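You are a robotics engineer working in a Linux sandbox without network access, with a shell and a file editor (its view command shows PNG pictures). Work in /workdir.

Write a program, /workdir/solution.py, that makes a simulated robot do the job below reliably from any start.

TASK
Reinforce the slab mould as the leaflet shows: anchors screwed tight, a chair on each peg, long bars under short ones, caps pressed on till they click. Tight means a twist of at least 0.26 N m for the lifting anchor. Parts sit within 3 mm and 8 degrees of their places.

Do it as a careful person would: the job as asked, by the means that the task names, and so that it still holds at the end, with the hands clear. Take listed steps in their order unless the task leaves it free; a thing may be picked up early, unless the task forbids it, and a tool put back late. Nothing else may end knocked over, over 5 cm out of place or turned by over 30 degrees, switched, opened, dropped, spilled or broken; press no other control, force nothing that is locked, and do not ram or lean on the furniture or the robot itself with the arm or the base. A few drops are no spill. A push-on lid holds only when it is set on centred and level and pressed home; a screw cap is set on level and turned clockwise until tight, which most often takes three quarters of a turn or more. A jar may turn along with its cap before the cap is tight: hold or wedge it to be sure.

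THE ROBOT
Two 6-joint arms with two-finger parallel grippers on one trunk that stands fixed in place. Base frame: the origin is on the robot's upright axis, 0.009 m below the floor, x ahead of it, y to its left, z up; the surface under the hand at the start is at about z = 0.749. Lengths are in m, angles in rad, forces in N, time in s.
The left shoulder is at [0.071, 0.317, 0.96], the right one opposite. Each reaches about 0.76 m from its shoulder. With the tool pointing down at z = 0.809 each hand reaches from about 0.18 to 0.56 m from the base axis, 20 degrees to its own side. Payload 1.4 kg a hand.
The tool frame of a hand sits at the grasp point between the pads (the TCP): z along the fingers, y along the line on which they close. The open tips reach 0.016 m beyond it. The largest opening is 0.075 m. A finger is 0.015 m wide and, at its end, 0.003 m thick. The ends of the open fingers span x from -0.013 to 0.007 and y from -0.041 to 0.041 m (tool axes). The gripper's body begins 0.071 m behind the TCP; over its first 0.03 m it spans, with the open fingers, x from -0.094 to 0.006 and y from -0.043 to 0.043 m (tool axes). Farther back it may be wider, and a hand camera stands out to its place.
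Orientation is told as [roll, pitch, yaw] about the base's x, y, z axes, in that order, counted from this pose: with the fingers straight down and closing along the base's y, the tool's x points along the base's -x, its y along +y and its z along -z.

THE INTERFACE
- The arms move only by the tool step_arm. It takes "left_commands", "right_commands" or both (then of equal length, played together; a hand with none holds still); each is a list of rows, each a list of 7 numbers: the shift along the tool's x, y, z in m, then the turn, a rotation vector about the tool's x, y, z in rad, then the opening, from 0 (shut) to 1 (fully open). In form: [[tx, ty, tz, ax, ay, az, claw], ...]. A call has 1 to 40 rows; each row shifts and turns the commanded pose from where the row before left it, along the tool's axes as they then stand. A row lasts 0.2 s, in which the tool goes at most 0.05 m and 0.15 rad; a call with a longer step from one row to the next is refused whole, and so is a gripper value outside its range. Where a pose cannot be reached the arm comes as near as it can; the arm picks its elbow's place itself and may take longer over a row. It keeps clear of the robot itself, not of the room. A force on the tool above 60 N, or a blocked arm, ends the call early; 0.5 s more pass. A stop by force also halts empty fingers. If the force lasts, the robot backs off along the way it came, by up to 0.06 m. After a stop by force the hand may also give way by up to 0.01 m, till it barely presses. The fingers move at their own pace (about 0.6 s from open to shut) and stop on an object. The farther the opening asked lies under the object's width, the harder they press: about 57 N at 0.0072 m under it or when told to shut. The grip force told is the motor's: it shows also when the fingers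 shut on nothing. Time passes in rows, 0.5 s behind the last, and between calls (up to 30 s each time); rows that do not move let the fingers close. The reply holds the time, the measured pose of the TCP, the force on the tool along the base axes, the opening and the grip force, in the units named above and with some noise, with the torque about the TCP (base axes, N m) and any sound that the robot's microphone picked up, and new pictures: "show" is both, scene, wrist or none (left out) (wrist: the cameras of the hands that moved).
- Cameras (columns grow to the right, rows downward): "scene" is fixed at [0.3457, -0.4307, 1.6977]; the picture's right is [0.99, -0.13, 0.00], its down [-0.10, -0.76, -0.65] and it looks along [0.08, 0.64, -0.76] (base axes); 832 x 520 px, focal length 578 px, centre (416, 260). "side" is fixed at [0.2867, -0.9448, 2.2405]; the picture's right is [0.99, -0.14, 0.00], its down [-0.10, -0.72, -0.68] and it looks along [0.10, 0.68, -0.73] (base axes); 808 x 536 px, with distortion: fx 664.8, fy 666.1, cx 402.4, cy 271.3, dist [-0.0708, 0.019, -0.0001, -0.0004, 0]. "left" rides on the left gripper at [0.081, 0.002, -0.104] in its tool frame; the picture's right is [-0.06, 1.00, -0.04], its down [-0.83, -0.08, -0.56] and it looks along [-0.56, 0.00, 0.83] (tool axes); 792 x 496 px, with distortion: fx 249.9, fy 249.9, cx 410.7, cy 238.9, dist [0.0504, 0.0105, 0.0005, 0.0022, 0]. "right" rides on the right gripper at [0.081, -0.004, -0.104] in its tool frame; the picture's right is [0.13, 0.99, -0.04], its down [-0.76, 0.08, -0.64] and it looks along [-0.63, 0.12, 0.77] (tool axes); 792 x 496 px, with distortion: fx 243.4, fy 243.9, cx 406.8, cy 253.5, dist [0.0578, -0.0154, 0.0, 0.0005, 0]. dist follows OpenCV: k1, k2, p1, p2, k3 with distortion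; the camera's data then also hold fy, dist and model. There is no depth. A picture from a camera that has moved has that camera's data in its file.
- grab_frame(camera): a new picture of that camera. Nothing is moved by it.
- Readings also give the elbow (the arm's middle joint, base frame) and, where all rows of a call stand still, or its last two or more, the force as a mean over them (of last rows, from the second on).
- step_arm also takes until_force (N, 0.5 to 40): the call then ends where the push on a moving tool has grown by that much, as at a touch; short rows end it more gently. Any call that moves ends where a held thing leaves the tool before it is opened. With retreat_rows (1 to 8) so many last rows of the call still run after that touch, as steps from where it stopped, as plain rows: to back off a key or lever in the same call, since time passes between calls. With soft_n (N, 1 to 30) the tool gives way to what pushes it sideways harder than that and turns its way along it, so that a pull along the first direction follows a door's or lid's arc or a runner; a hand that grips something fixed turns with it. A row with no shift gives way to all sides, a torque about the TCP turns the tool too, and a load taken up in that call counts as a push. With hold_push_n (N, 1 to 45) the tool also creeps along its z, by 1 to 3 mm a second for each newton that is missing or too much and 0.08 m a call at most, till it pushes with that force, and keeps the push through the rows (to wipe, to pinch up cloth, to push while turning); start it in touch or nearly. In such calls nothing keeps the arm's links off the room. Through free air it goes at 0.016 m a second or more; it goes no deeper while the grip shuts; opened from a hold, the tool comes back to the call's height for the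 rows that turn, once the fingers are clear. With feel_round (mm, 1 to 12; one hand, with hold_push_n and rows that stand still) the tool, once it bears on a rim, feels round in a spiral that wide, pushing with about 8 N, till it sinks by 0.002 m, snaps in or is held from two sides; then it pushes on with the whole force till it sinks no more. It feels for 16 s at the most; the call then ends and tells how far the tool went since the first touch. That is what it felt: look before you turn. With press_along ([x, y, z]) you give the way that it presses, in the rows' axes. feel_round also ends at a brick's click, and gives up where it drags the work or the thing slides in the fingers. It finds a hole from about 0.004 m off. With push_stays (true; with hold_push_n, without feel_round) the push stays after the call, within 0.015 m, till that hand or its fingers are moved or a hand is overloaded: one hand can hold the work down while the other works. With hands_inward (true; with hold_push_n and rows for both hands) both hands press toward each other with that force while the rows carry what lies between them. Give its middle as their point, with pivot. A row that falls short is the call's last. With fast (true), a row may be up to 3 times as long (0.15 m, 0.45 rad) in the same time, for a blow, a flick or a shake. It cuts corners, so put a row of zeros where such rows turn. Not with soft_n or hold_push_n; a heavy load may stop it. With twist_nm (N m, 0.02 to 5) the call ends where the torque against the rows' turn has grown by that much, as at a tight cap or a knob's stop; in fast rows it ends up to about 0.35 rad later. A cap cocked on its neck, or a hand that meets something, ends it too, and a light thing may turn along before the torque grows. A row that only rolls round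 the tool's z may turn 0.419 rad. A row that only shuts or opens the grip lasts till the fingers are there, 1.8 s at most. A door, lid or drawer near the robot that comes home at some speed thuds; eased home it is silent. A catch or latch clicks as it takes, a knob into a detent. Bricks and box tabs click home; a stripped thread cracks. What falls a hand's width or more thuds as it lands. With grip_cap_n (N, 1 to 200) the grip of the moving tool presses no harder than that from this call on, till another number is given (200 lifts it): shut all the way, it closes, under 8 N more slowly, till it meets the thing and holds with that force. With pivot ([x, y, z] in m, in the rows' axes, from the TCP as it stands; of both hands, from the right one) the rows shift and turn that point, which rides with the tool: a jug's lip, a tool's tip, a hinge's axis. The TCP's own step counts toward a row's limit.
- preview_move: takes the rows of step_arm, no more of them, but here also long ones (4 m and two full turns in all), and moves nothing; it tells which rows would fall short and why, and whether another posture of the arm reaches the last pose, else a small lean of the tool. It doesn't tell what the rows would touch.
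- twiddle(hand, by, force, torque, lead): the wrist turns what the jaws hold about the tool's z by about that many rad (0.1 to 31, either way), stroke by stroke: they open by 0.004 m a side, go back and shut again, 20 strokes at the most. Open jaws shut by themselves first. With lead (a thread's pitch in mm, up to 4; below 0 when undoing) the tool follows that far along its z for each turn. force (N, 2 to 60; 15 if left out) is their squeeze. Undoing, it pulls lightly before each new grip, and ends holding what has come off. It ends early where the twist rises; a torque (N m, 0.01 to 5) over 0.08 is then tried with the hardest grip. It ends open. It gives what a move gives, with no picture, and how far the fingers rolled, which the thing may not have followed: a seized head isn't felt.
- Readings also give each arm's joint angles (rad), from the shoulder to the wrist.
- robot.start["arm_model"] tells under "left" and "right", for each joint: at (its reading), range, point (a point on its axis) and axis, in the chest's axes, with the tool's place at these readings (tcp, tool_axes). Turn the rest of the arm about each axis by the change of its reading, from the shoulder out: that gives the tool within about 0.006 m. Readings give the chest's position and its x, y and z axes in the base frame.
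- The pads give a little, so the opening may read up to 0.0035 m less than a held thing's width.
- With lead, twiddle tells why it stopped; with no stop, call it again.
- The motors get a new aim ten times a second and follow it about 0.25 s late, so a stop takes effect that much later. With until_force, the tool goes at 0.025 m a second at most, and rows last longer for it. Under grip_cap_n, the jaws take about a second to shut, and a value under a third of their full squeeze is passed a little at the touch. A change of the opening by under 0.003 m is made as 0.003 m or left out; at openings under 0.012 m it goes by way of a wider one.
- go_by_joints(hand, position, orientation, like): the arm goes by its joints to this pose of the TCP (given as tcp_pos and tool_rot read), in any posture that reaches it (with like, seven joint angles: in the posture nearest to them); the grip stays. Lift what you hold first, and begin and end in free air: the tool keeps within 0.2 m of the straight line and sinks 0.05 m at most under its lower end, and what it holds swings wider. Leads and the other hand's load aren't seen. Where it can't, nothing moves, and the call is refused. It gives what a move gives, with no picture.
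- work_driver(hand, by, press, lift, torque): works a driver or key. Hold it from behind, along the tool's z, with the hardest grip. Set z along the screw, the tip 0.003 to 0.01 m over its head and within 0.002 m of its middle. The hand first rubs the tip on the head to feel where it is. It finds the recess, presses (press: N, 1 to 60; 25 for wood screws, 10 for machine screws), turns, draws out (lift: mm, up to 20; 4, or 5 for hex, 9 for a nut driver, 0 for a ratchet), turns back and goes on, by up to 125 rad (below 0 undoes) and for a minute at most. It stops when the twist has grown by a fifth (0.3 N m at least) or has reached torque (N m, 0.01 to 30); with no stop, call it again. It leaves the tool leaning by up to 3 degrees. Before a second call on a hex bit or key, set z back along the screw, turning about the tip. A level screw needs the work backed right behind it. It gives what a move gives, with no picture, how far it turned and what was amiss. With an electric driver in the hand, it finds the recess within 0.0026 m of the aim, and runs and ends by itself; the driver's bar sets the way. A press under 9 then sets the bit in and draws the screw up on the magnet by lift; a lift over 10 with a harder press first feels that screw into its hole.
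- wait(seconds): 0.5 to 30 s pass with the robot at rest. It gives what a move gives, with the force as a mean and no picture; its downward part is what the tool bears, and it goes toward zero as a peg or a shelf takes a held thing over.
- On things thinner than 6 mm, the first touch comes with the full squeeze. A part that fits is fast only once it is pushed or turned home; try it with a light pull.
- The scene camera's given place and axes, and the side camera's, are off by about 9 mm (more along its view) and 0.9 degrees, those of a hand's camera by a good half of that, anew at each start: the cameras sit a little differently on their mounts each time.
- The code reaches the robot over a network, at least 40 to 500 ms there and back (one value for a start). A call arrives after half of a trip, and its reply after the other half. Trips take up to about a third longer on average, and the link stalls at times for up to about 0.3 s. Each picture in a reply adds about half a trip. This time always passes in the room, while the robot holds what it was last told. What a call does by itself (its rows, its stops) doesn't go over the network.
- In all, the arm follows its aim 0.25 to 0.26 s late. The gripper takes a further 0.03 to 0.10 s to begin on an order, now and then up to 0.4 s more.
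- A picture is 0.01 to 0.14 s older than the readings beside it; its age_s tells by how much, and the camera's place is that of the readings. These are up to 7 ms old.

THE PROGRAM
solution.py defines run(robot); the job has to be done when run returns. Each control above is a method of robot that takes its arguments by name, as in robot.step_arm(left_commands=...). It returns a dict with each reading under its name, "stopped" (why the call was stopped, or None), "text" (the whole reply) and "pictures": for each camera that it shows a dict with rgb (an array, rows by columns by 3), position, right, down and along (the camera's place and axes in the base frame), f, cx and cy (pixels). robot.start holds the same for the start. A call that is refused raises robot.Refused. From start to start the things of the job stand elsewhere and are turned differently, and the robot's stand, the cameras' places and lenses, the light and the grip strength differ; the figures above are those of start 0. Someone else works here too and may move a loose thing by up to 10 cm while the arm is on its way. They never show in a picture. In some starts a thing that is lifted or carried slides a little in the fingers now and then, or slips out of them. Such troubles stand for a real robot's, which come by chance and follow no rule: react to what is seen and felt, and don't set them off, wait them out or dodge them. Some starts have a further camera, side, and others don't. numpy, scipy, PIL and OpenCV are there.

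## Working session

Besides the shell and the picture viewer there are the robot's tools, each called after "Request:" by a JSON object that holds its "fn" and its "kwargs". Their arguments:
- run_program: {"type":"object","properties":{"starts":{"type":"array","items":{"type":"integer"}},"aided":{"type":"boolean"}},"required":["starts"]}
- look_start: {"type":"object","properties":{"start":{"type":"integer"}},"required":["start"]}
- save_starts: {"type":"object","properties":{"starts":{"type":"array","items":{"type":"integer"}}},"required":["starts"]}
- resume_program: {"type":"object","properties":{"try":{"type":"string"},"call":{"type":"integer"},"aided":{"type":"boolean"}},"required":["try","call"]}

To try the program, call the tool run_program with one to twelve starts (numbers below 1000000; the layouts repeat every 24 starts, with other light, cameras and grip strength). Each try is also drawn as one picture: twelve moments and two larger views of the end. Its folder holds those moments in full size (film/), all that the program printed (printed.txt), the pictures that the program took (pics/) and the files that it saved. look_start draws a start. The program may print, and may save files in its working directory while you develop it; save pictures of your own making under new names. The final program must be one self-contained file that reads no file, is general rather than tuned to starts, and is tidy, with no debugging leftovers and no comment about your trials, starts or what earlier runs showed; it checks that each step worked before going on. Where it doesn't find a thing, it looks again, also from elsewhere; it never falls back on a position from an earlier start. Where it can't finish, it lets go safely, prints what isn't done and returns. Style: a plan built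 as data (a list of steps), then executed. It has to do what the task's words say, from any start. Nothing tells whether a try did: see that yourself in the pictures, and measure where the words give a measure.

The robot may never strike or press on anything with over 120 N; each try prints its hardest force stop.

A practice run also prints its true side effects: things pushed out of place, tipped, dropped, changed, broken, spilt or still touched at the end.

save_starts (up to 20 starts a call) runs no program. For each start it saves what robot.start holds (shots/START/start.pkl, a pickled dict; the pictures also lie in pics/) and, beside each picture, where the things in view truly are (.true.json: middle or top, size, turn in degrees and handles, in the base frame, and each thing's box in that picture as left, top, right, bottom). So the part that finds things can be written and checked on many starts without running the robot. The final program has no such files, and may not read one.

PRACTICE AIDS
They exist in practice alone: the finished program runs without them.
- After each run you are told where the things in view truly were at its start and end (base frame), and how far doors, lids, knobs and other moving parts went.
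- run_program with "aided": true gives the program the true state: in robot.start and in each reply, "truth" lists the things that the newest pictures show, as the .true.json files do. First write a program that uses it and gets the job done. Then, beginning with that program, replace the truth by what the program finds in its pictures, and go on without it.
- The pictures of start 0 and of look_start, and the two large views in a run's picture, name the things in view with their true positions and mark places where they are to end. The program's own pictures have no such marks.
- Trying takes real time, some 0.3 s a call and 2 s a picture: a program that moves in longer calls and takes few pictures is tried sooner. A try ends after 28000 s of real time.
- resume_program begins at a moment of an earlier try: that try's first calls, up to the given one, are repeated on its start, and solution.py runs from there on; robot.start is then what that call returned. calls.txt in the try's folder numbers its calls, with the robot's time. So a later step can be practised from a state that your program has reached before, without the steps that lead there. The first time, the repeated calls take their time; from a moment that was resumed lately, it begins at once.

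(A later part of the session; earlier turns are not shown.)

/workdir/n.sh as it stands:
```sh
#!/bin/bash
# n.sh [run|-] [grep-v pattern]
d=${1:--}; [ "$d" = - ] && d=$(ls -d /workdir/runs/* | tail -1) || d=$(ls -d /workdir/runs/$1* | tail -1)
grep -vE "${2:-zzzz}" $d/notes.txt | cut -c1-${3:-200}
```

Request:
{"fn": "run_program", "kwargs": {"starts": [269,256,246,257,263]}}

```text
start 269: the program ran to its end; ended at 2846 s after 1246 calls; force stops 1, the hardest at 89 N; side effects: none; picture: runs/028_start269/film.png
truly, at the start (base frame, m): bar chair middle [0.581, 0.042, 0.762], turned 20.0 degrees; bar chair middle [0.628, -0.013, 0.762], turned 41.0 degrees; bar chair middle [0.45, -0.507, 0.762], turned 90.0 degrees; bar chair middle [0.249, -0.306, 0.762], turned 108.0 degrees; bar chair middle [0.605, -0.281, 0.762], turned 0.0 degrees; bar chair middle [0.274, -0.382, 0.762], turned 56.0 degrees; short ribbed bar middle [0.368, 0.406, 0.759], turned -85.0 degrees; short ribbed bar middle [0.371, 0.364, 0.759], turned -85.0 degrees; short ribbed bar middle [0.375, 0.323, 0.759], turned -85.0 degrees; long ribbed bar middle [0.378, 0.282, 0.759], turned -85.0 degrees; long ribbed bar middle [0.381, 0.24, 0.759], turned -85.0 degrees; chair cap middle [0.662, -0.41, 0.746], turned -95.0 degrees; chair cap middle [0.414, -0.231, 0.746], turned 122.0 degrees; chair cap middle [0.394, -0.37, 0.746], turned -102.0 degrees; chair cap middle [0.619, -0.161, 0.746], turned 163.0 degrees; chair cap middle [0.438, -0.333, 0.746], turned 77.0 degrees
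truly, at the end (base frame, m): bar chair middle [0.349, -0.125, 0.784], turned -85.0 degrees; bar chair middle [0.331, 0.102, 0.784], turned 95.0 degrees; bar chair middle [0.467, 0.016, 0.791], turned -81.0 degrees; bar chair middle [0.34, -0.011, 0.784], turned 99.0 degrees; bar chair middle [0.454, 0.112, 0.784], turned 7.0 degrees; bar chair middle [0.49, -0.155, 0.784], turned -172.0 degrees; short ribbed bar middle [0.383, -0.127, 0.797], turned -56.0 degrees; short ribbed bar middle [0.387, -0.001, 0.798], turned -79.0 degrees; short ribbed bar middle [0.4, 0.108, 0.796], turned -85.0 degrees; long ribbed bar middle [0.34, -0.013, 0.785], turned -175.0 degrees; long ribbed bar middle [0.47, -0.002, 0.793], turned -176.0 degrees; chair cap middle [0.662, -0.41, 0.746], turned -95.0 degrees; chair cap middle [0.467, 0.018, 0.817], turned 2.0 degrees; chair cap middle [0.431, -0.118, 0.779], turned -131.0 degrees; chair cap middle [0.619, -0.161, 0.746], turned 163.0 degrees; chair cap middle [0.402, -0.107, 0.768], turned 16.0 degrees
CRASH Trouble('too many tries')

start 256: the program ran to its end; ended at 1906 s after 813 calls; force stops 0; side effects: none; picture: runs/028_start256/film.png
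truly, at the start (base frame, m): bar chair middle [0.439, 0.029, 0.77], turned -174.0 degrees; bar chair middle [0.38, -0.075, 0.77], turned -104.0 degrees; bar chair middle [0.531, 0.01, 0.77], turned -77.0 degrees; bar chair middle [0.312, 0.147, 0.77], turned -74.0 degrees; bar chair middle [0.55, 0.19, 0.77], turned 124.0 degrees; bar chair middle [0.238, 0.142, 0.77], turned -161.0 degrees; short ribbed bar middle [0.278, 0.798, 0.767], turned -78.0 degrees; short ribbed bar middle [0.286, 0.757, 0.767], turned -78.0 degrees; short ribbed bar middle [0.295, 0.716, 0.767], turned -78.0 degrees; long ribbed bar middle [0.304, 0.676, 0.767], turned -78.0 degrees; long ribbed bar middle [0.312, 0.635, 0.767], turned -78.0 degrees; chair cap middle [0.497, -0.11, 0.754], turned -172.0 degrees; chair cap middle [0.682, 0.13, 0.754], turned -46.0 degrees; chair cap middle [0.562, 0.062, 0.754], turned -98.0 degrees; chair cap middle [0.487, 0.097, 0.754], turned -83.0 degrees; chair cap middle [0.337, -0.006, 0.754], turned -63.0 degrees
truly, at the end (base frame, m): bar chair middle [0.449, 0.294, 0.791], turned 11.0 degrees; bar chair middle [0.425, 0.406, 0.791], turned 102.0 degrees; bar chair middle [0.401, 0.517, 0.791], turned -78.0 degrees; bar chair middle [0.279, 0.491, 0.791], turned 12.0 degrees; bar chair middle [0.303, 0.379, 0.791], turned -168.0 degrees; bar chair middle [0.327, 0.268, 0.791], turned -78.0 degrees; short ribbed bar middle [0.365, 0.393, 0.803], turned -78.0 degrees; short ribbed bar middle [0.388, 0.281, 0.803], turned -78.0 degrees; short ribbed bar middle [0.339, 0.503, 0.803], turned -78.0 degrees; long ribbed bar middle [0.302, 0.378, 0.793], turned 12.0 degrees; long ribbed bar middle [0.424, 0.406, 0.793], turned 12.0 degrees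; chair cap middle [0.497, -0.11, 0.754], turned -172.0 degrees; chair cap middle [0.682, 0.13, 0.754], turned -46.0 degrees; chair cap middle [0.562, 0.062, 0.754], turned -98.0 degrees; chair cap middle [0.543, 0.395, 0.754], turned -77.0 degrees; chair cap middle [0.425, 0.406, 0.817], turned -62.0 degrees
CRASH Trouble('too many tries')

start 246: the program ran to its end; ended at 1876 s after 854 calls; force stops 0; side effects: none; picture: runs/028_start246/film.png
truly, at the start (base frame, m): bar chair middle [0.359, -0.312, 0.757], turned 60.0 degrees; bar chair middle [0.615, -0.14, 0.757], turned 66.0 degrees; bar chair middle [0.425, -0.363, 0.757], turned 71.0 degrees; bar chair middle [0.692, -0.142, 0.757], turned -22.0 degrees; bar chair middle [0.38, -0.205, 0.757], turned 130.0 degrees; bar chair middle [0.542, -0.258, 0.757], turned 10.0 degrees; short ribbed bar middle [0.484, 0.566, 0.754], turned -95.0 degrees; short ribbed bar middle [0.481, 0.528, 0.754], turned -95.0 degrees; short ribbed bar middle [0.478, 0.489, 0.754], turned -95.0 degrees; long ribbed bar middle [0.474, 0.45, 0.754], turned -95.0 degrees; long ribbed bar middle [0.471, 0.41, 0.754], turned -95.0 degrees; chair cap middle [0.495, -0.09, 0.742], turned 93.0 degrees; chair cap middle [0.311, -0.034, 0.742], turned 176.0 degrees; chair cap middle [0.434, -0.115, 0.742], turned 11.0 degrees; chair cap middle [0.364, -0.077, 0.742], turned -125.0 degrees; chair cap middle [0.272, 0.272, 0.742], turned 133.0 degrees
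truly, at the end (base frame, m): bar chair middle [0.498, 0.049, 0.777], turned 175.0 degrees; bar chair middle [0.382, 0.059, 0.777], turned 175.0 degrees; bar chair middle [0.516, 0.261, 0.777], turned -95.0 degrees; bar chair middle [0.4, 0.271, 0.777], turned -5.0 degrees; bar chair middle [0.507, 0.154, 0.777], turned -95.0 degrees; bar chair middle [0.391, 0.164, 0.777], turned -5.0 degrees; short ribbed bar middle [0.44, 0.054, 0.788], turned -95.0 degrees; short ribbed bar middle [0.449, 0.16, 0.788], turned -95.0 degrees; short ribbed bar middle [0.462, 0.267, 0.788], turned -95.0 degrees; long ribbed bar middle [0.507, 0.156, 0.778], turned -5.0 degrees; long ribbed bar middle [0.39, 0.162, 0.778], turned 175.0 degrees; chair cap middle [0.495, -0.09, 0.742], turned 93.0 degrees; chair cap middle [0.311, -0.034, 0.742], turned 176.0 degrees; chair cap middle [0.434, -0.115, 0.742], turned 11.0 degrees; chair cap middle [0.364, -0.077, 0.742], turned -125.0 degrees; chair cap middle [0.272, 0.272, 0.742], turned 133.0 degrees
CRASH Trouble('too many tries')

start 257: the program ran to its end; ended at 2060 s after 941 calls; force stops 0; side effects: slab cap1 is still touched; picture: runs/028_start257/film.png
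truly, at the start (base frame, m): bar chair middle [0.371, -0.25, 0.756], turned 129.0 degrees; bar chair middle [0.642, -0.12, 0.756], turned 144.0 degrees; bar chair middle [0.339, -0.135, 0.756], turned -177.0 degrees; bar chair middle [0.425, -0.431, 0.756], turned 27.0 degrees; bar chair middle [0.674, -0.325, 0.756], turned 154.0 degrees; bar chair middle [0.258, -0.071, 0.756], turned 61.0 degrees; short ribbed bar middle [0.603, 0.49, 0.754], turned -104.0 degrees; short ribbed bar middle [0.594, 0.453, 0.754], turned -104.0 degrees; short ribbed bar middle [0.584, 0.414, 0.754], turned -104.0 degrees; long ribbed bar middle [0.575, 0.376, 0.754], turned -104.0 degrees; long ribbed bar middle [0.565, 0.337, 0.754], turned -104.0 degrees; chair cap middle [0.319, 0.016, 0.741], turned -49.0 degrees; chair cap middle [0.422, -0.129, 0.741], turned 121.0 degrees; chair cap middle [0.473, -0.291, 0.741], turned 42.0 degrees; chair cap middle [0.599, -0.222, 0.741], turned -20.0 degrees; chair cap middle [0.564, -0.411, 0.741], turned -19.0 degrees
truly, at the end (base frame, m): bar chair middle [0.447, 0.108, 0.777], turned 78.0 degrees; bar chair middle [0.473, 0.214, 0.777], turned 166.0 degrees; bar chair middle [0.589, 0.185, 0.777], turned -105.0 degrees; bar chair middle [0.527, -0.04, 0.814], turned 169.0 degrees; bar chair middle [0.421, 0.001, 0.777], turned -103.0 degrees; bar chair middle [0.562, 0.089, 0.794], turned 77.0 degrees; short ribbed bar middle [0.491, 0.101, 0.795], turned -101.0 degrees; short ribbed bar middle [0.472, -0.031, 0.828], turned -97.0 degrees; short ribbed bar middle [0.517, 0.203, 0.789], turned -104.0 degrees; long ribbed bar middle [0.447, 0.108, 0.779], turned 166.0 degrees; long ribbed bar middle [0.554, 0.059, 0.801],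 turned 162.0 degrees; chair cap middle [0.319, 0.016, 0.741], turned -49.0 degrees; chair cap middle [0.528, -0.038, 0.839], turned 63.0 degrees; chair cap middle [0.473, -0.291, 0.741], turned 42.0 degrees; chair cap middle [0.599, -0.222, 0.741], turned -20.0 degrees; chair cap middle [0.564, -0.411, 0.741], turned -19.0 degrees
CRASH Trouble('too many tries')

start 263: the program ran to its end; ended at 659 s after 172 calls; force stops 0; side effects: slab cap3 on the floor; slab anchor1 on the floor; picture: runs/028_start263/film.png
truly, at the start (base frame, m): bar chair middle [0.518, -0.453, 0.766], turned -135.0 degrees; bar chair middle [0.391, -0.668, 0.766], turned -31.0 degrees; bar chair middle [0.133, -0.7, 0.766], turned 49.0 degrees; bar chair middle [0.383, -0.532, 0.766], turned 101.0 degrees; bar chair middle [0.556, -0.526, 0.766], turned -177.0 degrees; bar chair middle [0.344, -0.621, 0.766], turned 36.0 degrees; short ribbed bar middle [0.411, 0.141, 0.763], turned -97.0 degrees; short ribbed bar middle [0.406, 0.096, 0.763], turned -97.0 degrees; short ribbed bar middle [0.401, 0.055, 0.763], turned -97.0 degrees; long ribbed bar middle [0.395, 0.01, 0.763], turned -97.0 degrees; long ribbed bar middle [0.39, -0.033, 0.763], turned -97.0 degrees; chair cap middle [0.304, -0.708, 0.749], turned -104.0 degrees; chair cap middle [0.589, -0.671, 0.749], turned 74.0 degrees; chair cap middle [0.365, -0.807, 0.749], turned 174.0 degrees; chair cap middle [0.146, -0.552, 0.749], turned -4.0 degrees; chair cap middle [0.239, -0.603, 0.749], turned 149.0 degrees
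truly, at the end (base frame, m): bar chair middle [0.518, -0.453, 0.766], turned -135.0 degrees; bar chair middle [0.391, -0.668, 0.766], turned -31.0 degrees; bar chair middle [0.14, -0.73, 0.766], turned 48.0 degrees; bar chair middle [0.383, -0.532, 0.766], turned 101.0 degrees; bar chair middle [0.556, -0.526, 0.766], turned -177.0 degrees; bar chair middle [0.344, -0.621, 0.766], turned 36.0 degrees; short ribbed bar middle [0.411, 0.141, 0.763], turned -97.0 degrees; short ribbed bar middle [0.406, 0.096, 0.763], turned -97.0 degrees; short ribbed bar middle [0.401, 0.055, 0.763], turned -97.0 degrees; long ribbed bar middle [0.395, 0.01, 0.763], turned -97.0 degrees; long ribbed bar middle [0.39, -0.033, 0.763], turned -97.0 degrees; chair cap middle [0.304, -0.708, 0.749], turned -104.0 degrees; chair cap middle [0.589, -0.671, 0.749], turned 74.0 degrees; chair cap middle [0.365, -0.807, 0.749], turned 174.0 degrees; chair cap middle [-0.095, -0.356, 0.009], turned -79.0 degrees; chair cap middle [0.239, -0.603, 0.749], turned 149.0 degrees
CRASH IndexError('list index out of range')
```

```bash
cd /workdir; for d in runs/028*; do echo $d; grep -E "TROUBLE|CRASH|REFUSED" $d/notes.txt | cut -c1-200 | head -20; grep STEP $d/notes.txt | tail -1; done
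```

```text
runs/028_start246
137 TROUBLE the anchor is not where it was
142 TROUBLE no anchor can be grasped
142 TROUBLE no anchor can be grasped
854 CRASH [('_do2', 1821), ('do', 1764)] Trouble('too many tries')
578 STEP 12 short bar at 0, 110 mm cpu 100.63
runs/028_start256
160 TROUBLE the anchor is not where it was
771 TROUBLE the cap is not where it was
775 TROUBLE the cap is not where it was
779 TROUBLE the cap is not where it was
783 TROUBLE the cap is not where it was
787 TROUBLE the cap is not where it was
791 TROUBLE the cap is not where it was
795 TROUBLE the cap is not where it was
799 TROUBLE the cap is not where it was
803 TROUBLE the cap is not where it was
807 TROUBLE the cap is not where it was
813 CRASH [('_do2', 1821), ('do', 1764)] Trouble('too many tries')
770 STEP 15 cap at 60, 110 mm cpu 97.59
runs/028_start257
760 TROUBLE the right hand was stopped: stopped in row 2 (right hand): the arm was blocked (hand on something outside); the commanded pose is now the measured one
842 TROUBLE the right hand was stopped: stopped in row 2 (right hand): the arm was blocked (hand on something outside); the commanded pose is now the measured one
927 TROUBLE the right hand was stopped: stopped in row 2 (right hand): the arm was blocked (hand on something outside); the commanded pose is now the measured one
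941 TROUBLE the right hand can't reach its pose
941 TROUBLE no cap can be grasped
941 TROUBLE no cap can be grasped
941 TROUBLE no cap can be grasped
941 TROUBLE no cap can be grasped
941 TROUBLE no cap can be grasped
941 CRASH [('_do2', 1821), ('do', 1764)] Trouble('too many tries')
721 STEP 14 cap at 60, -110 mm cpu 91.76
runs/028_start263
155 TROUBLE the anchor is not where it was
172 CRASH [('_do2', 1821), ('do', 1757), ('advance', 1721), ('next_leg', 1299)] IndexError('list index out of range')
141 STEP 1 anchor at 0, 55 mm cpu 57.82
runs/028_start269
45 TROUBLE the anchor is not where it was
369 TROUBLE the chair is not where it was
383 TROUBLE the chair is not where it was
389 TROUBLE the chair is not where it was
395 TROUBLE the chair is not where it was
810 TROUBLE the cap does not go into its seat
879 TROUBLE the cap does not go into its seat
943 TROUBLE the cap does not go into its seat
1006 TROUBLE the cap does not go into its seat
1060 TROUBLE the cap does not go into its seat
1117 TROUBLE the cap does not go into its seat
1163 TROUBLE the right hand was stopped: stopped in row 1 (right hand): the force on the tool passed its limit at 89 N (the readings are from after the stop); the commanded pose is now the measured on
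1167 TROUBLE the cap is not where it was
1231 TROUBLE the cap is not where it was
1246 CRASH [('_do2', 1821), ('do', 1764)] Trouble('too many tries')
697 STEP 14 cap at 60, -110 mm cpu 123.65
```

```bash
cd /workdir; for d in runs/028*; do echo $d $(for f in $d/state*; do echo $(basename $f | cut -c7-10)@$(stat -c %y $f | cut -c12-16); done); done; ./n.sh 028_start246 "servo|register|take" 150 | awk '$1>=120 && $1<=200 || $1>=470 && $1<=665'
```

```text
runs/028_start246 0037@12:18 0135@12:22 0260@12:27 0288@12:28 0316@12:29 0367@12:30 0393@12:31 0423@12:32 0472@12:33 0496@12:34 0525@12:34 0552@12:35 0578@12:36
runs/028_start256 0034@12:18 0140@12:22 0274@12:27 0300@12:28 0328@12:29 0356@12:30 0381@12:30 0409@12:31 0434@12:32 0459@12:32 0483@12:33 0610@12:36 0661@12:38 0688@12:38 0730@12:40 0770@12:41
runs/028_start257 0034@12:18 0129@12:22 0226@12:25 0251@12:26 0279@12:27 0305@12:28 0335@12:29 0363@12:29 0409@12:31 0437@12:31 0497@12:33 0579@12:36 0658@12:38 0683@12:39 0721@12:40
runs/028_start263 0034@12:18 0141@12:22
runs/028_start269 0033@12:18 0147@12:22 0251@12:26 0281@12:27 0310@12:28 0338@12:29 0368@12:30 0430@12:33 0455@12:34 0484@12:35 0514@12:35 0595@12:38 0625@12:38 0654@12:39 0697@12:41
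121 TEXT step_arm stopped in row 25 (left hand): the torque grew by the amount asked; the commanded pose is now the measured one
124 twist 2.33 [-0.08 0.1 0.25]
125 twist 2.35 [-0.03 0.1 0.46]
126 twist 2.39 [-0.02 0.26 0.63]
126 stroke 34 2.39 [-0.02 0.26 0.63] [4.0 -3.1 1.9] [-2.1 1.0 -0.4] True
135 SITS anchor 0.76 563 [0.17 -0.054 -0.524] [-1.1 -3.3 0.0]
135 STEP 1 anchor at 0, 55 mm cpu 65.26
135 LEG right 6.80 False [0.648 -0.042 0.739] [0.4 0.181 0.76]
137 sight anchor 0.22 212 [3.6 -3.8 0.4 0.0 -0.0 -24.8]
137 TROUBLE the anchor is not where it was
142 search [] [('anchor', 0.55), ('anchor', 0.52), ('anchor', 0.43)]
142 LEG left inf True [0.648 -0.041 0.739] [0.452 0.221 0.772]
142 TROUBLE no anchor can be grasped
142 LEG left inf True [0.648 -0.041 0.739] [0.452 0.221 0.772]
142 TROUBLE no anchor can be grasped
142 LEG right 7.98 False [0.648 -0.041 0.739] [0.33 -0.122 0.739]
143 sight anchor 0.63 174 [-2.9 -2.2 1.1 0.0 0.0 -7.7]
152 hold 32.60 0.43 0.77 155 [-2.9 -0.1 1.7 -0.7 -0.7 -0.8]
153 hold 32.60 0.86 0.86 101 [0.1 -0.1 0.1 -2.7 -2.6 -3.1]
156 hold 32.60 0.86 0.86 137 [-0.0 0.1 0.0 -0.2 -2.5 -0.3]
162 sight anchor 0.75 195 [-2.5 -0.6 0.1 0.0 0.0 -8.0]
162 LEG right 4.50 False [0.327 -0.122 0.74] [0.313 -0.182 0.752]
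164 sight anchor 0.62 205 [-0.1 -0.5 0.0 -0.0 -0.0 -3.7]
173 hold 32.80 0.71 0.79 106 [-1.3 -0.0 1.8 1.3 24.9 1.9]
175 hold 32.80 0.73 0.73 110 [-0.0 -0.4 -0.1 0.7 -13.4 0.9]
178 hold 32.80 0.77 0.77 118 [-0.0 -0.1 0.1 -1.9 -10.5 -2.8]
184 sight anchor 0.81 132 [-2.0 -2.9 -0.1 0.0 -0.0 0.0]
184 LEG left 1.52 True [0.311 -0.185 0.752] [0.452 0.221 0.772]
187 sight anchor 0.80 210 [-2.3 2.3 -0.6 -0.0 -0.0 0.0]
196 hold 32.90 0.76 0.76 159 [-1.1 -0.2 -0.2 -1.4 -16.1 0.5]
197 hold 32.90 0.96 0.96 162 [-0.1 0.3 0.0 1.3 -7.1 -0.4]
200 hold 32.90 0.90 0.90 205 [0.1 0.0 -0.0 -3.3 -1.6 1.2]
472 SITS chair 0.91 748 [-0.414 0.222 -0.284] [0.5 4.1 -5.4]
472 STEP 8 long bar at 60, 0 mm cpu 96.82
472 LEG left 2.37 True [0.467 0.459 0.745] [0.506 0.163 0.77]
473 sight long bar 0.88 363 [0.203 0.042 -0.088 0 0 -1.1]
482 hold 9.00 0.96 0.96 139 [0.0 -0.1 0.0 0.0 0.4 1.7]
483 hold 9.00 0.94 0.94 63 [-0.0 0.0 -0.1 -0.0 -1.7 -1.1]
486 hold 9.00 0.96 0.96 55 [-0.003 -0.01 -0.056 -0.002 0.583 -0.41]
489 seat [-1.0 -1.0 -2.5]
496 SITS long bar 0.92 383 [-0.78 0.493 -1.1] [-1.1 0.074 1.2]
496 STEP 9 long bar at -60, 0 mm cpu 97.81
496 LEG left 2.39 True [0.465 0.419 0.745] [0.39 0.171 0.77]
497 sight long bar 0.86 343 [-1.4 0.179 -0.063 0 0 0.357]
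506 hold 9.00 0.81 0.86 140 [-0.1 -0.0 2.7 -0.0 -42.6 0.2]
507 hold 9.00 0.86 0.91 75 [0.0 -0.1 -1.3 -0.0 52.2 0.0]
510 hold 9.00 0.96 0.96 57 [-0.003 0.006 -0.022 0.002 -0.595 0.636]
517 seat [-0.7 -0.6 -2.4]
525 SITS long bar 0.93 399 [-0.645 -0.662 -0.601] [-3.6 0.2 1.7]
525 STEP 10 short bar at 0, -110 mm cpu 98.76
525 LEG left 1.35 True [0.476 0.575 0.745] [0.441 0.061 0.779]
527 sight short bar 0.90 337 [-2.4 0.1 -0.0 0.0 0.0 -0.1]
536 hold 8.70 0.95 0.95 177 [0.073 -0.172 0.173 -0.162 1.4 -0.615]
537 hold 8.70 0.98 0.98 77 [0.0 0.1 -0.0 -0.2 1.6 -0.9]
540 hold 8.70 0.97 0.97 64 [-0.028 0.051 -0.084 -0.18 1.2 -0.681]
545 seat [-2.7 1.8 -2.0]
552 SITS short bar 0.85 453 [-0.0 1.4 -1.5] [0.1 0.9 -2.4]
552 STEP 11 short bar at 0, 0 mm cpu 99.74
552 LEG left 1.35 True [0.474 0.537 0.745] [0.448 0.167 0.779]
553 sight short bar 0.91 341 [-1.8 0.1 -0.0 0.0 0.0 -0.6]
562 hold 8.70 0.95 0.95 176 [0.1 -0.2 0.2 -0.3 2.7 -2.4]
563 hold 8.70 0.99 0.99 82 [0.003 0.022 0.026 0.021 -0.829 0.182]
566 hold 8.70 0.98 0.98 69 [0.004 0.028 0.031 -0.101 -0.888 -0.773]
570 seat [-1.7 0.2 -2.1]
578 SITS short bar 0.76 447 [0.002 0.487 -0.957] [0.6 8.4 1.8]
578 STEP 12 short bar at 0, 110 mm cpu 100.63
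578 LEG left 1.81 True [0.471 0.498 0.745] [0.455 0.274 0.779]
580 sight short bar 0.94 337 [-1.7 -0.2 -0.0 0.0 0.0 1.4]
589 hold 8.70 0.94 0.94 169 [0.0 -0.1 0.1 -0.3 -2.8 -2.4]
590 hold 8.70 0.99 0.99 80 [0.001 -0.035 0.013 -0.029 -0.376 -0.232]
593 hold 8.70 0.98 0.98 74 [0.004 0.01 0.028 -0.14 -0.068 -1.1]
598 seat [0.789 -0.476 0.637]
605 SITS short bar 0.67 527 [3.9 0.4 -1.1] [-0.087 -1.3 -0.353]
605 LEG left 1.33 True [0.459 0.274 0.778] [0.455 0.274 0.779]
606 sight short bar 0.93 140 [1.5 -0.4 -0.0 0.0 -0.0 -1.5]
615 hold 8.70 0.99 0.99 82 [-0.0 -0.2 -0.0 -0.2 0.8 -1.6]
616 hold 8.70 0.99 0.99 79 [-0.003 -0.028 -0.02 0.017 0.719 0.12]
619 hold 8.70 0.97 0.97 68 [-0 -0.017 -0.001 -0.075 0.084 -0.572]
624 seat [-1.5 -0.102 -0.469]
631 SITS short bar 0.70 553 [3.9 0.3 -0.5] [0.1 1.1 -3.2]
631 LEG left 1.32 True [0.459 0.274 0.779] [0.455 0.274 0.779]
632 sight short bar 0.96 138 [0.02 -0.304 -0.021 0 0 0.145]
641 hold 8.70 0.97 0.97 81 [0.0 -0.1 0.1 -0.2 -3.0 -1.5]
642 hold 8.70 0.97 0.97 79 [0.0 -0.0 0.1 0.0 -2.9 0.1]
645 hold 8.70 0.96 0.96 69 [0.0 -0.0 0.1 -0.0 -2.6 -0.2]
652 seat [-1.5 -0.2 0.5]
659 SITS short bar 0.62 513 [3.1 0.7 -1.2] [0.3 4.5 -4.2]
659 LEG left 1.33 True [0.459 0.275 0.778] [0.455 0.274 0.779]
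660 sight short bar 0.96 135 [0.677 0.195 -0.02 0 0 1.0]
```

```bash
cd /workdir; for d in runs/028*; do stat -c %y $d/notes.txt; done; ./n.sh 028_start246 "take" 150 | awk '$1>=605 && $1<=631'; ./n.sh 028_start256 "servo|register|take|stroke|twist" 120 | awk '$1>=140 && $1<=200 || $1>=483 && $1<=780'
```

```text
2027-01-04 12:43:34.868547533 +0000
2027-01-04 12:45:29.039318315 +0000
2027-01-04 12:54:12.851337460 +0000
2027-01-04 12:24:56.783273277 +0000
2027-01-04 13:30:36.499417270 +0000
605 register 0.44 612 [0.3 -0.1 -0.5 0.8 -2.9 0.3]
605 SITS short bar 0.67 527 [3.9 0.4 -1.1] [-0.087 -1.3 -0.353]
605 LEG left 1.33 True [0.459 0.274 0.778] [0.455 0.274 0.779]
606 sight short bar 0.93 140 [1.5 -0.4 -0.0 0.0 -0.0 -1.5]
607 servo 0.00 [2.0 -0.2 0.3 -1.9 -9.1 4.0] [0.1 0.3 1.3]
608 servo 0.00 [-0.6 0.5 0.8 0.2 0.5 -6.7] [-2.9 0.6 2.0]
609 servo 0.00 [0.7 0.1 -0.6 1.1 -1.6 -1.3] [0.8 -0.1 0.8]
610 servo 0.00 [0.826 -0.01 -0.985 0.356 0.463 -1.4] [-0.1 0.9 1.9]
611 servo 0.00 [-0.733 0.107 -0.385 0.349 0.359 -1.4] [-1.9 0.0 1.7]
613 servo 0.00 [-3.7 0.3 -5.7 1.3 18.7 0.0] [4.3 -1.0 -3.5]
614 servo 0.00 [-0.9 0.0 -2.4 0.1 3.1 1.0] [0.6 -0.2 -2.9]
615 servo 0.00 [-1.2 0.0 -0.9 -0.0 1.8 1.0] [0.5 -0.1 -2.6]
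615 hold 8.70 0.99 0.99 82 [-0.0 -0.2 -0.0 -0.2 0.8 -1.6]
616 register 0.41 635 [-0.547 0.669 -1.2 0.667 0.947 -0.125]
616 hold 8.70 0.99 0.99 79 [-0.003 -0.028 -0.02 0.017 0.719 0.12]
617 servo 0.00 [0.4 0.4 0.3 0.3 -2.9 -1.1] [1.3 0.5 -0.6]
618 servo 0.00 [2.0 -0.0 0.6 0.0 -6.5 -1.9] [-1.2 0.3 0.2]
619 servo 0.00 [-0.094 0.029 0.09 0.022 -0.707 1.2] [-0.3 0.6 -0.1]
619 register 0.45 588 [-4.0 -1.2 3.4 2.3 4.2 2.5]
619 hold 8.70 0.97 0.97 68 [-0 -0.017 -0.001 -0.075 0.084 -0.572]
620 servo 0.00 [-2.4 -1.0 -2.7 3.9 12.0 -3.2] [-6.2 -0.3 -0.5]
621 servo 0.00 [0.7 -0.7 -1.7 -0.0 -1.6 -1.2] [1.9 -0.7 -2.2]
622 servo 0.00 [0.4 -0.4 -0.6 -0.1 -2.3 -0.2] [6.6 -0.8 -2.3]
623 servo 0.50 [-0.4 -0.2 1.3 -0.4 -6.0 0.0] [-3.8 0.8 0.2]
624 servo 3 [-1.4 -0.1 1.5 0.6 7.7 0.1] [0.5 -0.3 5.0]
624 seat [-1.5 -0.102 -0.469]
627 servo 0.00 [-3.5 0.2 -6.0 0.7 11.8 -1.1] [-0.9 -0.8 -1.7]
628 servo 0.00 [-0.863 -0.011 -0.935 -0.109 -0.885 -1.1] [-2.1 -0.1 -2.2]
629 servo 0.00 [-0.474 -0.112 0.455 -0.11 -0.899 -1.1] [0.5 -0.3 -1.6]
629 register 0.36 547 [0.3 -0.2 0.5 -2.4 0.9 -0.6]
630 register 0.44 550 [-0.754 0.489 0.333 -0.753 0.378 -0.12]
631 register 0.38 618 [-0.956 -0.256 -0.22 -1.1 0.418 -0.699]
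631 SITS short bar 0.70 553 [3.9 0.3 -0.5] [0.1 1.1 -3.2]
631 LEG left 1.32 True [0.459 0.274 0.779] [0.455 0.274 0.779]
140 SITS anchor 0.79 567 [0.179 -0.05 -0.988] [4.4 -3.6 0.0]
140 STEP 1 anchor at 0, 55 mm cpu 65.82
140 LEG left 6.64 False [0.686 0.198 0.758] [0.405 0.405 0.78]
141 sight anchor 0.82 265 [0.1 0.9 -0.3 0.0 0.0 -10.3]
150 hold 34.90 0.71 0.71 170 [-0.3 -0.7 -0.1 -8.0 -1.8 -9.1]
151 hold 34.90 0.80 0.80 134 [0.035 0.038 -0.096 0.133 0.399 0.144]
154 hold 34.90 0.76 0.76 163 [-0.2 -0.0 -0.1 -2.1 -11.8 -2.1]
160 sight anchor 0.25 273 [-2.5 0.4 -0.0 0.0 -0.0 13.8]
160 TROUBLE the anchor is not where it was
164 search [] [('anchor', 0.48), ('anchor', 0.32), ('anchor', 0.22)]
164 LEG left 2.99 False [0.396 0.4 0.78] [0.311 0.061 0.772]
165 sight anchor 0.72 255 [0.6 -1.3 0.0 0.0 0.0 7.8]
174 hold 26.20 0.53 0.71 111 [1.2 -0.3 -3.2 -2.7 14.5 -2.3]
175 hold 26.20 0.63 0.75 138 [-2.1 0.4 2.2 3.5 -41.5 3.1]
178 hold 26.20 0.83 0.83 138 [-0.045 0.066 0.054 0.771 -0.557 0.711]
184 sight anchor 0.77 133 [1.7 -1.3 -0.1 0.0 -0.0 -0.0]
184 LEG left 1.18 True [0.313 0.06 0.771] [0.346 0.448 0.793]
185 sight anchor 0.74 177 [1.2 1.2 -0.038 -0 -0 0]
194 hold 35.50 0.69 0.69 168 [-0.6 0.1 -0.2 -4.9 -19.2 -0.0]
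196 hold 35.30 0.87 0.87 174 [0.7 0.2 0.5 -6.2 -16.2 -0.1]
199 hold 35.30 0.89 0.89 172 [0.2 -0.1 0.2 -0.2 -4.7 0.0]
483 SITS long bar 0.83 463 [-1.6 -0.8 -0.5] [-0.144 -0.03 0.375]
483 STEP 10 short bar at 0, -110 mm cpu 86.57
483 LEG left 1.35 True [0.281 0.757 0.764] [0.38 0.28 0.801]
484 sight short bar 0.89 374 [0.361 -0.427 -0.014 -0 0 -1.1]
493 hold 9.50 0.87 0.87 192 [-0.068 -0.093 -0.14 0.318 -0.146 1.2]
494 hold 9.50 0.88 0.90 76 [-0.7 0.0 -1.6 -0.1 -5.5 -0.3]
497 hold 9.50 0.94 0.94 76 [-0.041 0.034 -0.095 -0.127 -0.349 -0.497]
500 seat [-4.2 0.4 -2.9]
507 SITS short bar 0.81 404 [-2.5 1.1 -2.5] [-0.178 0.862 0.517]
507 LEG left 1.28 True [0.378 0.281 0.798] [0.38 0.28 0.801]
508 sight short bar 0.91 137 [0.513 0.096 -0.001 0 -0 -1.4]
517 hold 9.20 0.94 0.94 104 [-0.1 -0.0 -0.2 -0.0 -5.9 -0.3]
518 hold 9.20 0.95 0.95 97 [-0.0 -0.0 -0.1 0.0 2.2 0.1]
521 hold 9.20 0.96 0.96 98 [-0.039 0.018 -0.114 -0.027 -0.636 -0.213]
528 seat [-0.6 0.0 -3.7]
535 SITS short bar 0.83 577 [-1.6 0.1 -2.0] [0.1 -0.2 -3.5]
535 LEG left 1.28 True [0.379 0.28 0.799] [0.38 0.28 0.801]
536 sight short bar 0.93 134 [0.383 0.346 -0.013 0 -0 -1.2]
545 hold 9.20 0.89 0.89 104 [-0.0 -0.1 -0.1 -0.1 4.5 -0.5]
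546 hold 9.20 0.90 0.90 97 [-0.0 0.0 -0.1 0.0 4.9 0.1]
549 hold 9.20 0.88 0.88 98 [-0.0 -0.0 -0.1 0.1 2.8 0.5]
552 seat [-4.2 0.2 -4.6]
559 SITS short bar 0.83 469 [-2.8 0.9 -2.0] [-0.4 2.0 2.7]
559 LEG left 1.28 True [0.377 0.28 0.799] [0.38 0.28 0.801]
560 sight short bar 0.91 135 [-0.5 -0.8 -0.0 -0.0 0.0 -2.1]
569 hold 9.20 0.92 0.92 108 [-0.1 -0.1 -0.1 -0.2 -8.9 -1.6]
570 hold 9.20 0.96 0.96 100 [-0.1 0.0 -0.2 0.0 -6.8 0.2]
573 hold 9.20 0.95 0.95 99 [-0.041 0.029 -0.123 -0.06 -1.2 -0.525]
577 seat [-3.4 0.1 -3.3]
584 SITS short bar 0.63 600 [-0.7 1.4 -1.8] [-0.7 3.5 -2.9]
584 LEG left 1.28 True [0.379 0.281 0.799] [0.38 0.28 0.801]
585 sight short bar 0.93 135 [-0.505 -0.378 -0.033 -0 0 -0.18]
594 hold 9.20 0.95 0.95 103 [-0.1 -0.1 -0.2 -0.4 -9.9 -2.8]
595 hold 9.20 0.94 0.94 98 [-0.023 -0.019 -0.057 0.061 -0.668 0.518]
598 hold 9.20 0.94 0.94 97 [-0.019 -0.025 -0.053 0.055 -0.625 0.473]
603 seat [-0.5 0.0 -3.3]
610 SITS short bar 0.73 533 [-0.198 -0.158 -0.713] [-1.1 5.1 0.8]
610 STEP 11 short bar at 0, 0 mm cpu 91.24
610 LEG left 1.45 True [0.273 0.798 0.764] [0.357 0.392 0.801]
611 sight short bar 0.81 368 [-2.1 -0.5 -0.1 0.0 0.0 1.2]
620 hold 9.50 0.90 0.90 197 [0.134 -0.045 0.324 -0.379 0.133 -1.5]
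621 hold 9.50 0.96 0.96 78 [0.006 -0.013 0.024 0.32 0.185 1.2]
624 hold 9.50 0.95 0.95 79 [0.016 -0.049 0.06 0.154 -0.416 0.596]
628 seat [-6.1 -1.7 -3.0]
635 SITS short bar 0.77 575 [-3.5 -0.8 0.0] [-1.2 6.0 -3.0]
635 LEG left 1.26 True [0.354 0.39 0.801] [0.357 0.392 0.801]
636 sight short bar 0.90 136 [-4.0 -0.4 -0.1 -0.0 0.0 -0.1]
645 hold 9.50 0.93 0.93 105 [0.0 -0.1 0.2 -0.0 -8.0 -0.1]
646 hold 9.50 0.94 0.94 94 [0.0 -0.0 0.1 0.1 -5.3 0.4]
649 hold 9.50 0.94 0.94 94 [0.0 -0.0 0.1 0.0 -3.7 0.4]
654 seat [-2.7 -0.8 -2.4]
661 SITS short bar 0.77 547 [-0.566 -0.304 -1.3] [0.9 -4.4 -0.4]
661 STEP 12 short bar at 0, 110 mm cpu 93.09
661 LEG left 1.64 True [0.29 0.716 0.764] [0.334 0.504 0.801]
662 sight short bar 0.88 386 [-0.424 0.274 -0.043 -0 0 0.149]
671 hold 9.50 0.91 0.91 191 [0.0 -0.0 0.1 0.1 6.7 0.9]
672 hold 9.50 0.95 0.95 105 [-0.0 -0.1 -0.1 0.1 7.4 1.1]
675 hold 9.50 0.94 0.94 81 [-0.0 -0.0 -0.0 0.1 3.5 0.5]
681 seat [-0.8 -1.5 -2.4]
688 SITS short bar 0.70 579 [0.422 -1.3 -0.388] [-1.4 6.7 -2.6]
688 STEP 13 cap at 60, 0 mm cpu 94.05
688 LEG left 1.75 True [0.478 0.095 0.751] [0.418 0.405 0.814]
689 sight cap 0.83 148 [0.476 0.412 0.171 0 -0 -0]
698 hold 39.90 0.59 0.90 117 [2.6 -0.0 -2.3 0.3 -17.7 0.0]
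699 hold 39.90 0.93 0.93 57 [0.063 -0.036 0.103 0.069 0.403 0.002]
702 hold 39.90 0.95 0.95 52 [-0.033 0.014 -0.058 0.019 0.261 0.001]
709 seat [-0.858 0.152 -1.4]
724 TEXT step_arm heard: snap
724 press heard: snap [0.8 1.3 37.7]
730 SITS cap 0.92 117 [-0.167 0.24 0.595] [-4.1 3.1 -0.0]
730 STEP 14 cap at 60, -110 mm cpu 95.78
730 LEG left 1.74 True [0.327 -0.008 0.751] [0.441 0.293 0.814]
731 sight cap 0.77 148 [1.2 0.226 0.135 0 -0 0]
740 hold 39.90 0.51 0.90 117 [0.7 -0.0 -4.0 -0.0 -35.7 0.0]
741 hold 39.90 0.95 0.95 77 [0.171 -0.045 -0.054 0.021 0.27 0.001]
744 hold 39.90 0.95 0.95 44 [-0.12 0.013 -0.13 -0.054 -0.877 -0.002]
749 seat [-1.2 -0.334 -0.616]
764 TEXT step_arm heard: snap
764 press heard: snap [3.3 0.0 39.7]
770 SITS cap 0.88 124 [0.011 0.512 1.3] [-1.6 1.1 -0.0]
770 STEP 15 cap at 60, 110 mm cpu 97.59
770 LEG left 1.85 True [0.537 0.393 0.751] [0.395 0.516 0.814]
771 sight cap 0.00 0 [0 0 0 0 0 0]
771 TROUBLE the cap is not where it was
774 search [] []
774 LEG left 1.83 True [0.538 0.393 0.751] [0.395 0.516 0.814]
775 sight cap 0.00 0 [0 0 0 0 0 0]
775 TROUBLE the cap is not where it was
778 search [] []
778 LEG left 1.87 True [0.538 0.394 0.751] [0.395 0.516 0.814]
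779 sight cap 0.00 0 [0 0 0 0 0 0]
779 TROUBLE the cap is not where it was
```

```bash
cd /workdir; ./n.sh 028_start263 "register|stroke|twist" 150 | awk '$1>=141'; echo; ./n.sh 028_start257 "take" 120 | awk '$1>=683 && $1<=765' | grep -vE "^(68[5-9]|69[0-2]|72[3-9]) servo"
```

```text
141 SITS anchor 0.79 585 [0.215 0.039 -1.1] [1.4 -0.883 -0]
141 STEP 1 anchor at 0, 55 mm cpu 57.82
141 LEG right 6.64 False [0.182 -0.477 0.748] [0.408 -0.273 0.771]
143 sight anchor 0.78 236 [0.7 -0.9 -0.0 -0.0 0.0 -12.4]
144 servo 0.00 [1.3 0.7 -0.1 0.5 2.3 2.1] [1.2 -0.3 2.2]
145 servo 0.00 [-0.1 0.4 -0.5 -2.2 0.4 2.4] [0.8 -0.3 1.4]
146 servo 0.00 [-1.2 0.0 -0.3 -3.4 0.7 -5.5] [-1.7 -0.3 1.6]
147 TEXT step_arm right hand out of reach, approached as far as the arm can: row 1 (row 1: the arm would meet the robot's body; short by 0.007 m and 0
147 servo 0.00 [-1.9 -1.0 5.9 11.1 3.6 -4.8] [-0.6 0.8 1.4]
148 TEXT step_arm right hand out of reach, approached as far as the arm can: row 1 (row 1: the arm would meet the robot's body; short by 0.009 m and 0
148 servo 0.00 [-2.2 -3.3 11.4 11.1 3.6 -4.8] [-1.0 0.7 0.5]
149 take 32.66
150 servo 0.00 [1.4 -2.7 4.2 -0.2 0.4 -1.2] [0.3 1.0 -5.8]
151 servo 0.00 [-1.2 -2.9 2.2 -4.9 10.2 -0.8] [0.8 1.1 -5.8]
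152 servo 0.00 [-0.2 -3.8 2.2 -0.4 7.0 2.4] [0.2 1.3 -5.4]
152 hold 35.20 0.41 0.84 239 [-5.2 0.1 3.2 -0.3 -1.8 2.6]
153 TEXT step_arm heard: thud
153 TEXT step_arm stopped in row 20 (right hand): the held thing left the tool; the commanded pose is now the measured one
154 TEXT go_by_joints heard: thud, thud, thud
155 TROUBLE the anchor is not where it was
158 search ['anchor'] [('anchor', 0.71), ('anchor', 0.62), ('anchor', 0.52)]
159 search ['anchor'] [('anchor', 0.71), ('anchor', 0.36), ('anchor', 0.29)]
161 search ['anchor'] [('anchor', 0.44), ('anchor', 0.28), ('anchor', 0.27)]
163 search ['anchor'] [('anchor', 0.44), ('anchor', 0.31), ('anchor', 0.28)]
165 search ['anchor'] [('anchor', 0.44), ('anchor', 0.28), ('anchor', 0.25)]
167 search ['anchor'] [('anchor', 0.44), ('anchor', 0.31), ('anchor', 0.28)]
168 search ['anchor'] [('anchor', 0.31), ('anchor', 0.28), ('anchor', 0.28)]
169 search ['anchor'] [('anchor', 0.31), ('anchor', 0.28), ('anchor', 0.28)]
170 search ['anchor'] [('anchor', 0.4), ('anchor', 0.28), ('anchor', 0.23)]
172 CRASH [('_do2', 1821), ('do', 1757), ('advance', 1721), ('next_leg', 1299)] IndexError('list index out of range')

683 register 0.43 586 [-0.313 -0.038 -0.759 -0.269 -0.048 0.07]
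683 SITS short bar 0.62 487 [0.458 0.574 -1.4] [-0.1 -0.2 -1.6]
683 STEP 13 cap at 60, 0 mm cpu 90.01
683 LEG left 2.37 True [0.294 -0.205 0.73] [0.552 0.079 0.791]
684 sight cap 0.89 146 [-0.599 -0.054 0.148 -0 -0 0]
693 servo 0.00 [-1.5 1.8 -4.8 7.0 3.8 0.1] [0.5 0.6 -1.6]
693 hold 38.30 0.96 0.96 115 [0.2 0.1 -0.2 -1.1 -14.0 0.6]
694 register 0.42 493 [0.231 0.048 -0.75 0.321 -0.004 -0.359]
694 hold 38.30 0.96 0.96 68 [0.1 -0.0 -0.0 0.7 3.4 -0.4]
695 servo 0.00 [-0.3 -0.8 -0.5 -2.6 6.2 -5.2] [7.6 -4.4 0.4]
696 servo 0.00 [2.2 -1.1 2.9 -7.1 -7.8 2.1] [1.5 -1.0 1.8]
697 servo 0.00 [-0.7 0.9 -0.1 0.7 4.2 2.1] [-0.2 -0.5 1.6]
697 register 0.35 377 [-1.3 0.2 0.4 2.3 -1.2 0.6]
697 hold 38.30 0.29 0.35 12 [-0.1 0.0 -2.3 -0.2 187.9 0.1]
698 servo 0.00 [-2.4 1.4 -2.6 5.9 8.9 2.8] [-6.9 2.8 0.1]
699 servo 0.00 [1.8 -0.7 1.6 -0.6 -6.7 -0.1] [1.1 -0.9 -1.1]
700 servo 0.00 [0.177 0.008 -0.525 1.5 -0.923 -0.344] [6.7 -3.5 0.2]
701 servo 0.50 [-1.3 0.9 -3.6 2.7 1.5 -0.3] [-4.7 3.7 0.9]
702 servo 3 [-1.4 1.0 -0.3 5.8 7.8 -0.2] [-2.4 1.0 3.3]
702 seat [-1.6 1.1 -2.4]
705 servo 0.00 [-0.0 -0.1 -2.1 2.1 4.1 -0.1] [-1.9 1.3 -1.4]
706 servo 0.00 [-1.0 1.0 -7.6 6.0 13.1 -0.6] [1.6 -1.8 -2.7]
707 servo 0.00 [-0.8 0.6 -1.4 1.1 1.7 -0.5] [-0.1 0.6 -0.9]
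707 register 0.41 471 [0.7 -0.8 -0.7 -1.6 0.1 0.3]
708 register 0.39 460 [-0.139 -0.148 -0.842 1.2 1.2 -0.158]
709 servo 0.00 [-0.5 0.6 -3.0 6.4 5.9 4.3] [5.7 -3.5 -1.1]
710 servo 0.00 [-1.3 -0.2 -0.8 -0.6 5.6 1.4] [-5.9 3.0 -0.7]
711 servo 4 [-3.1 1.0 2.1 5.5 14.6 -0.2] [3.9 -1.0 8.9]
712 servo 11 [-5.2 1.0 -0.9 3.3 22.2 -2.2] [3.3 -1.2 13.5]
713 servo 18 [-7.3 2.0 -3.0 8.6 33.9 -2.2] [-0.6 -0.3 16.6]
714 TEXT step_arm heard: snap
714 servo 25 [-9.1 2.5 -6.7 9.4 40.1 -2.9] [2.7 -2.0 23.7]
714 press heard: snap [2.7 -2.0 23.7]
715 servo 12.50 [-5.8 1.4 -2.3 5.3 25.6 -2.2] [-7.3 2.1 9.9]
716 servo 0.25 [0.3 -1.2 2.6 -5.1 0.0 -2.2] [4.9 -2.4 -0.2]
717 servo 0 [-1.7 0.4 -6.6 0.5 11.9 -1.1] [-2.9 1.6 -1.8]
718 register 0.39 521 [1.4 -0.641 -1.3 0.408 0.456 -0.349]
719 register 0.68 278 [-2.1 -1.1 2.7 3.7 0.5 -4.7]
721 register 0.54 486 [0.1 -1.3 2.1 2.2 -1.3 0.6]
721 SITS cap 0.95 92 [0.984 1.1 -0.835] [7.7 1.7 0.0]
721 STEP 14 cap at 60, -110 mm cpu 91.76
721 LEG right 2.37 True [0.412 -0.13 0.73] [0.526 -0.028 0.791]
722 sight cap 0.85 141 [0.46 -0.093 0.036 0 -0 0]
730 servo 0.00 [-1.0 -0.231 -0.968 -0.495 0.82 0.588] [0.1 0.4 -1.9]
731 servo 0.00 [-0.7 -0.0 -0.9 -0.8 1.5 0.8] [0.0 -0.3 -2.7]
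731 hold 38.40 0.88 0.88 86 [-0.1 -0.1 -0.3 1.0 -13.1 -0.5]
732 register 0.44 484 [-0.464 -0.088 0.345 0.013 0.069 -0.293]
732 hold 38.40 0.95 0.95 64 [0.1 0.0 -0.1 -0.1 5.7 0.1]
733 servo 0.00 [0.7 0.9 5.1 5.4 -2.0 0.1] [-2.6 -1.2 0.4]
734 servo 0.00 [-1.3 -1.2 0.1 -3.2 4.0 -0.2] [-4.0 -2.5 0.8]
735 servo 0.00 [0.7 0.2 2.5 2.2 -6.4 0.0] [-0.1 0.1 0.9]
735 register 0.47 470 [-1.7 0.2 0.9 -1.2 1.0 -0.2]
735 hold 38.40 0.46 0.46 13 [0.06 0.118 -0.042 -0.232 -0.697 0.118]
736 servo 0.00 [-1.3 0.3 -1.8 -2.9 2.2 -0.1] [1.2 0.3 0.6]
737 servo 0.00 [-1.1 -0.0 -0.8 -3.5 3.2 -0.9] [1.4 1.8 -0.4]
738 servo 0.00 [0.8 1.2 0.2 3.4 -3.1 2.5] [5.0 2.3 -0.7]
739 servo 0.00 [-2.0 -1.1 -1.9 -6.7 7.5 0.6] [2.5 1.5 -1.2]
740 servo 0.00 [0.335 0.479 0.343 -0.453 -1.2 1.0] [3.0 2.3 -0.3]
741 servo 0.50 [1.9 1.4 3.3 3.3 -6.8 0.6] [0.3 0.3 3.1]
742 servo 3 [1.5 1.1 5.1 1.8 -4.3 0.6] [3.8 2.0 7.6]
742 seat [1.6 1.2 3.1]
743 stirred [0.8 0.6 2.7]
746 servo 0.00 [-2.8 -1.3 -5.4 -9.4 14.1 -0.1] [-1.0 -1.4 -2.8]
747 servo 0.00 [-1.7 -0.2 -2.0 -0.2 -0.6 0.2] [0.4 0.3 -2.4]
748 servo 0.00 [-0.422 0.617 -1.4 -0.999 0.669 -0.515] [-0.4 -0.9 -1.0]
748 register 0.46 459 [0.195 0.073 0.062 0.038 -0.07 0.029]
749 register 0.40 616 [-1.2 0.4 1.0 -8.4 -0.5 -4.3]
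750 servo 0.00 [-1.4 1.0 1.8 -4.1 -1.8 -7.4] [0.5 0.4 2.0]
751 servo 0.00 [-0.4 1.2 3.1 -3.1 -9.0 2.7] [1.6 1.3 1.2]
752 servo 4 [-0.7 2.3 6.2 8.9 -0.6 3.0] [-0.6 1.6 9.3]
753 servo 11 [-1.6 1.7 4.2 6.0 3.4 4.1] [-1.6 0.6 12.4]
754 servo 18 [-3.8 0.2 0.6 0.4 11.8 3.6] [2.1 2.2 20.0]
755 servo 25 [-5.8 -1.1 -4.9 -7.2 23.9 4.6] [-2.9 -1.2 25.1]
756 servo 32 [-6.8 -1.7 -8.4 -12.1 32.1 5.8] [2.4 3.4 29.3]
757 servo 39 [-7.6 -2.2 -10.0 -14.0 36.0 6.6] [4.9 3.5 35.7]
758 TEXT step_arm stops so far: 1
758 TEXT step_arm stopped in row 2 (right hand): the arm was blocked (hand on something outside); the commanded pose is 
759 TEXT go_by_joints stops so far: 1
760 TEXT go_by_joints stops so far: 1
760 TROUBLE the right hand was stopped: stopped in row 2 (right hand): the arm was blocked (hand on something outside); 
761 TEXT step_arm stops so far: 1
761 servo 0.00 [-2.9 -1.5 -5.4 -9.1 15.8 -0.3] [-5.1 -2.8 0.0]
762 TEXT step_arm stops so far: 1
762 servo 0.00 [-0.9 -0.1 -2.5 -1.2 2.1 -0.8] [-2.7 -2.0 -1.8]
763 TEXT step_arm stops so far: 1
763 servo 0.00 [-0.9 0.1 -0.8 -1.1 2.2 -1.2] [-6.1 -3.9 -1.7]
763 LEG right 2.08 True [0.526 -0.028 0.794] [0.526 -0.028 0.791]
764 TEXT step_arm stops so far: 1
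764 sight cap 0.91 54 [-1.1 -0.31 -0.029 0 0 -0]
765 TEXT step_arm stops so far: 1
765 servo 0.00 [-1.1 -0.0 -5.5 -2.7 15.0 0.2] [6.1 3.7 0.0]
```

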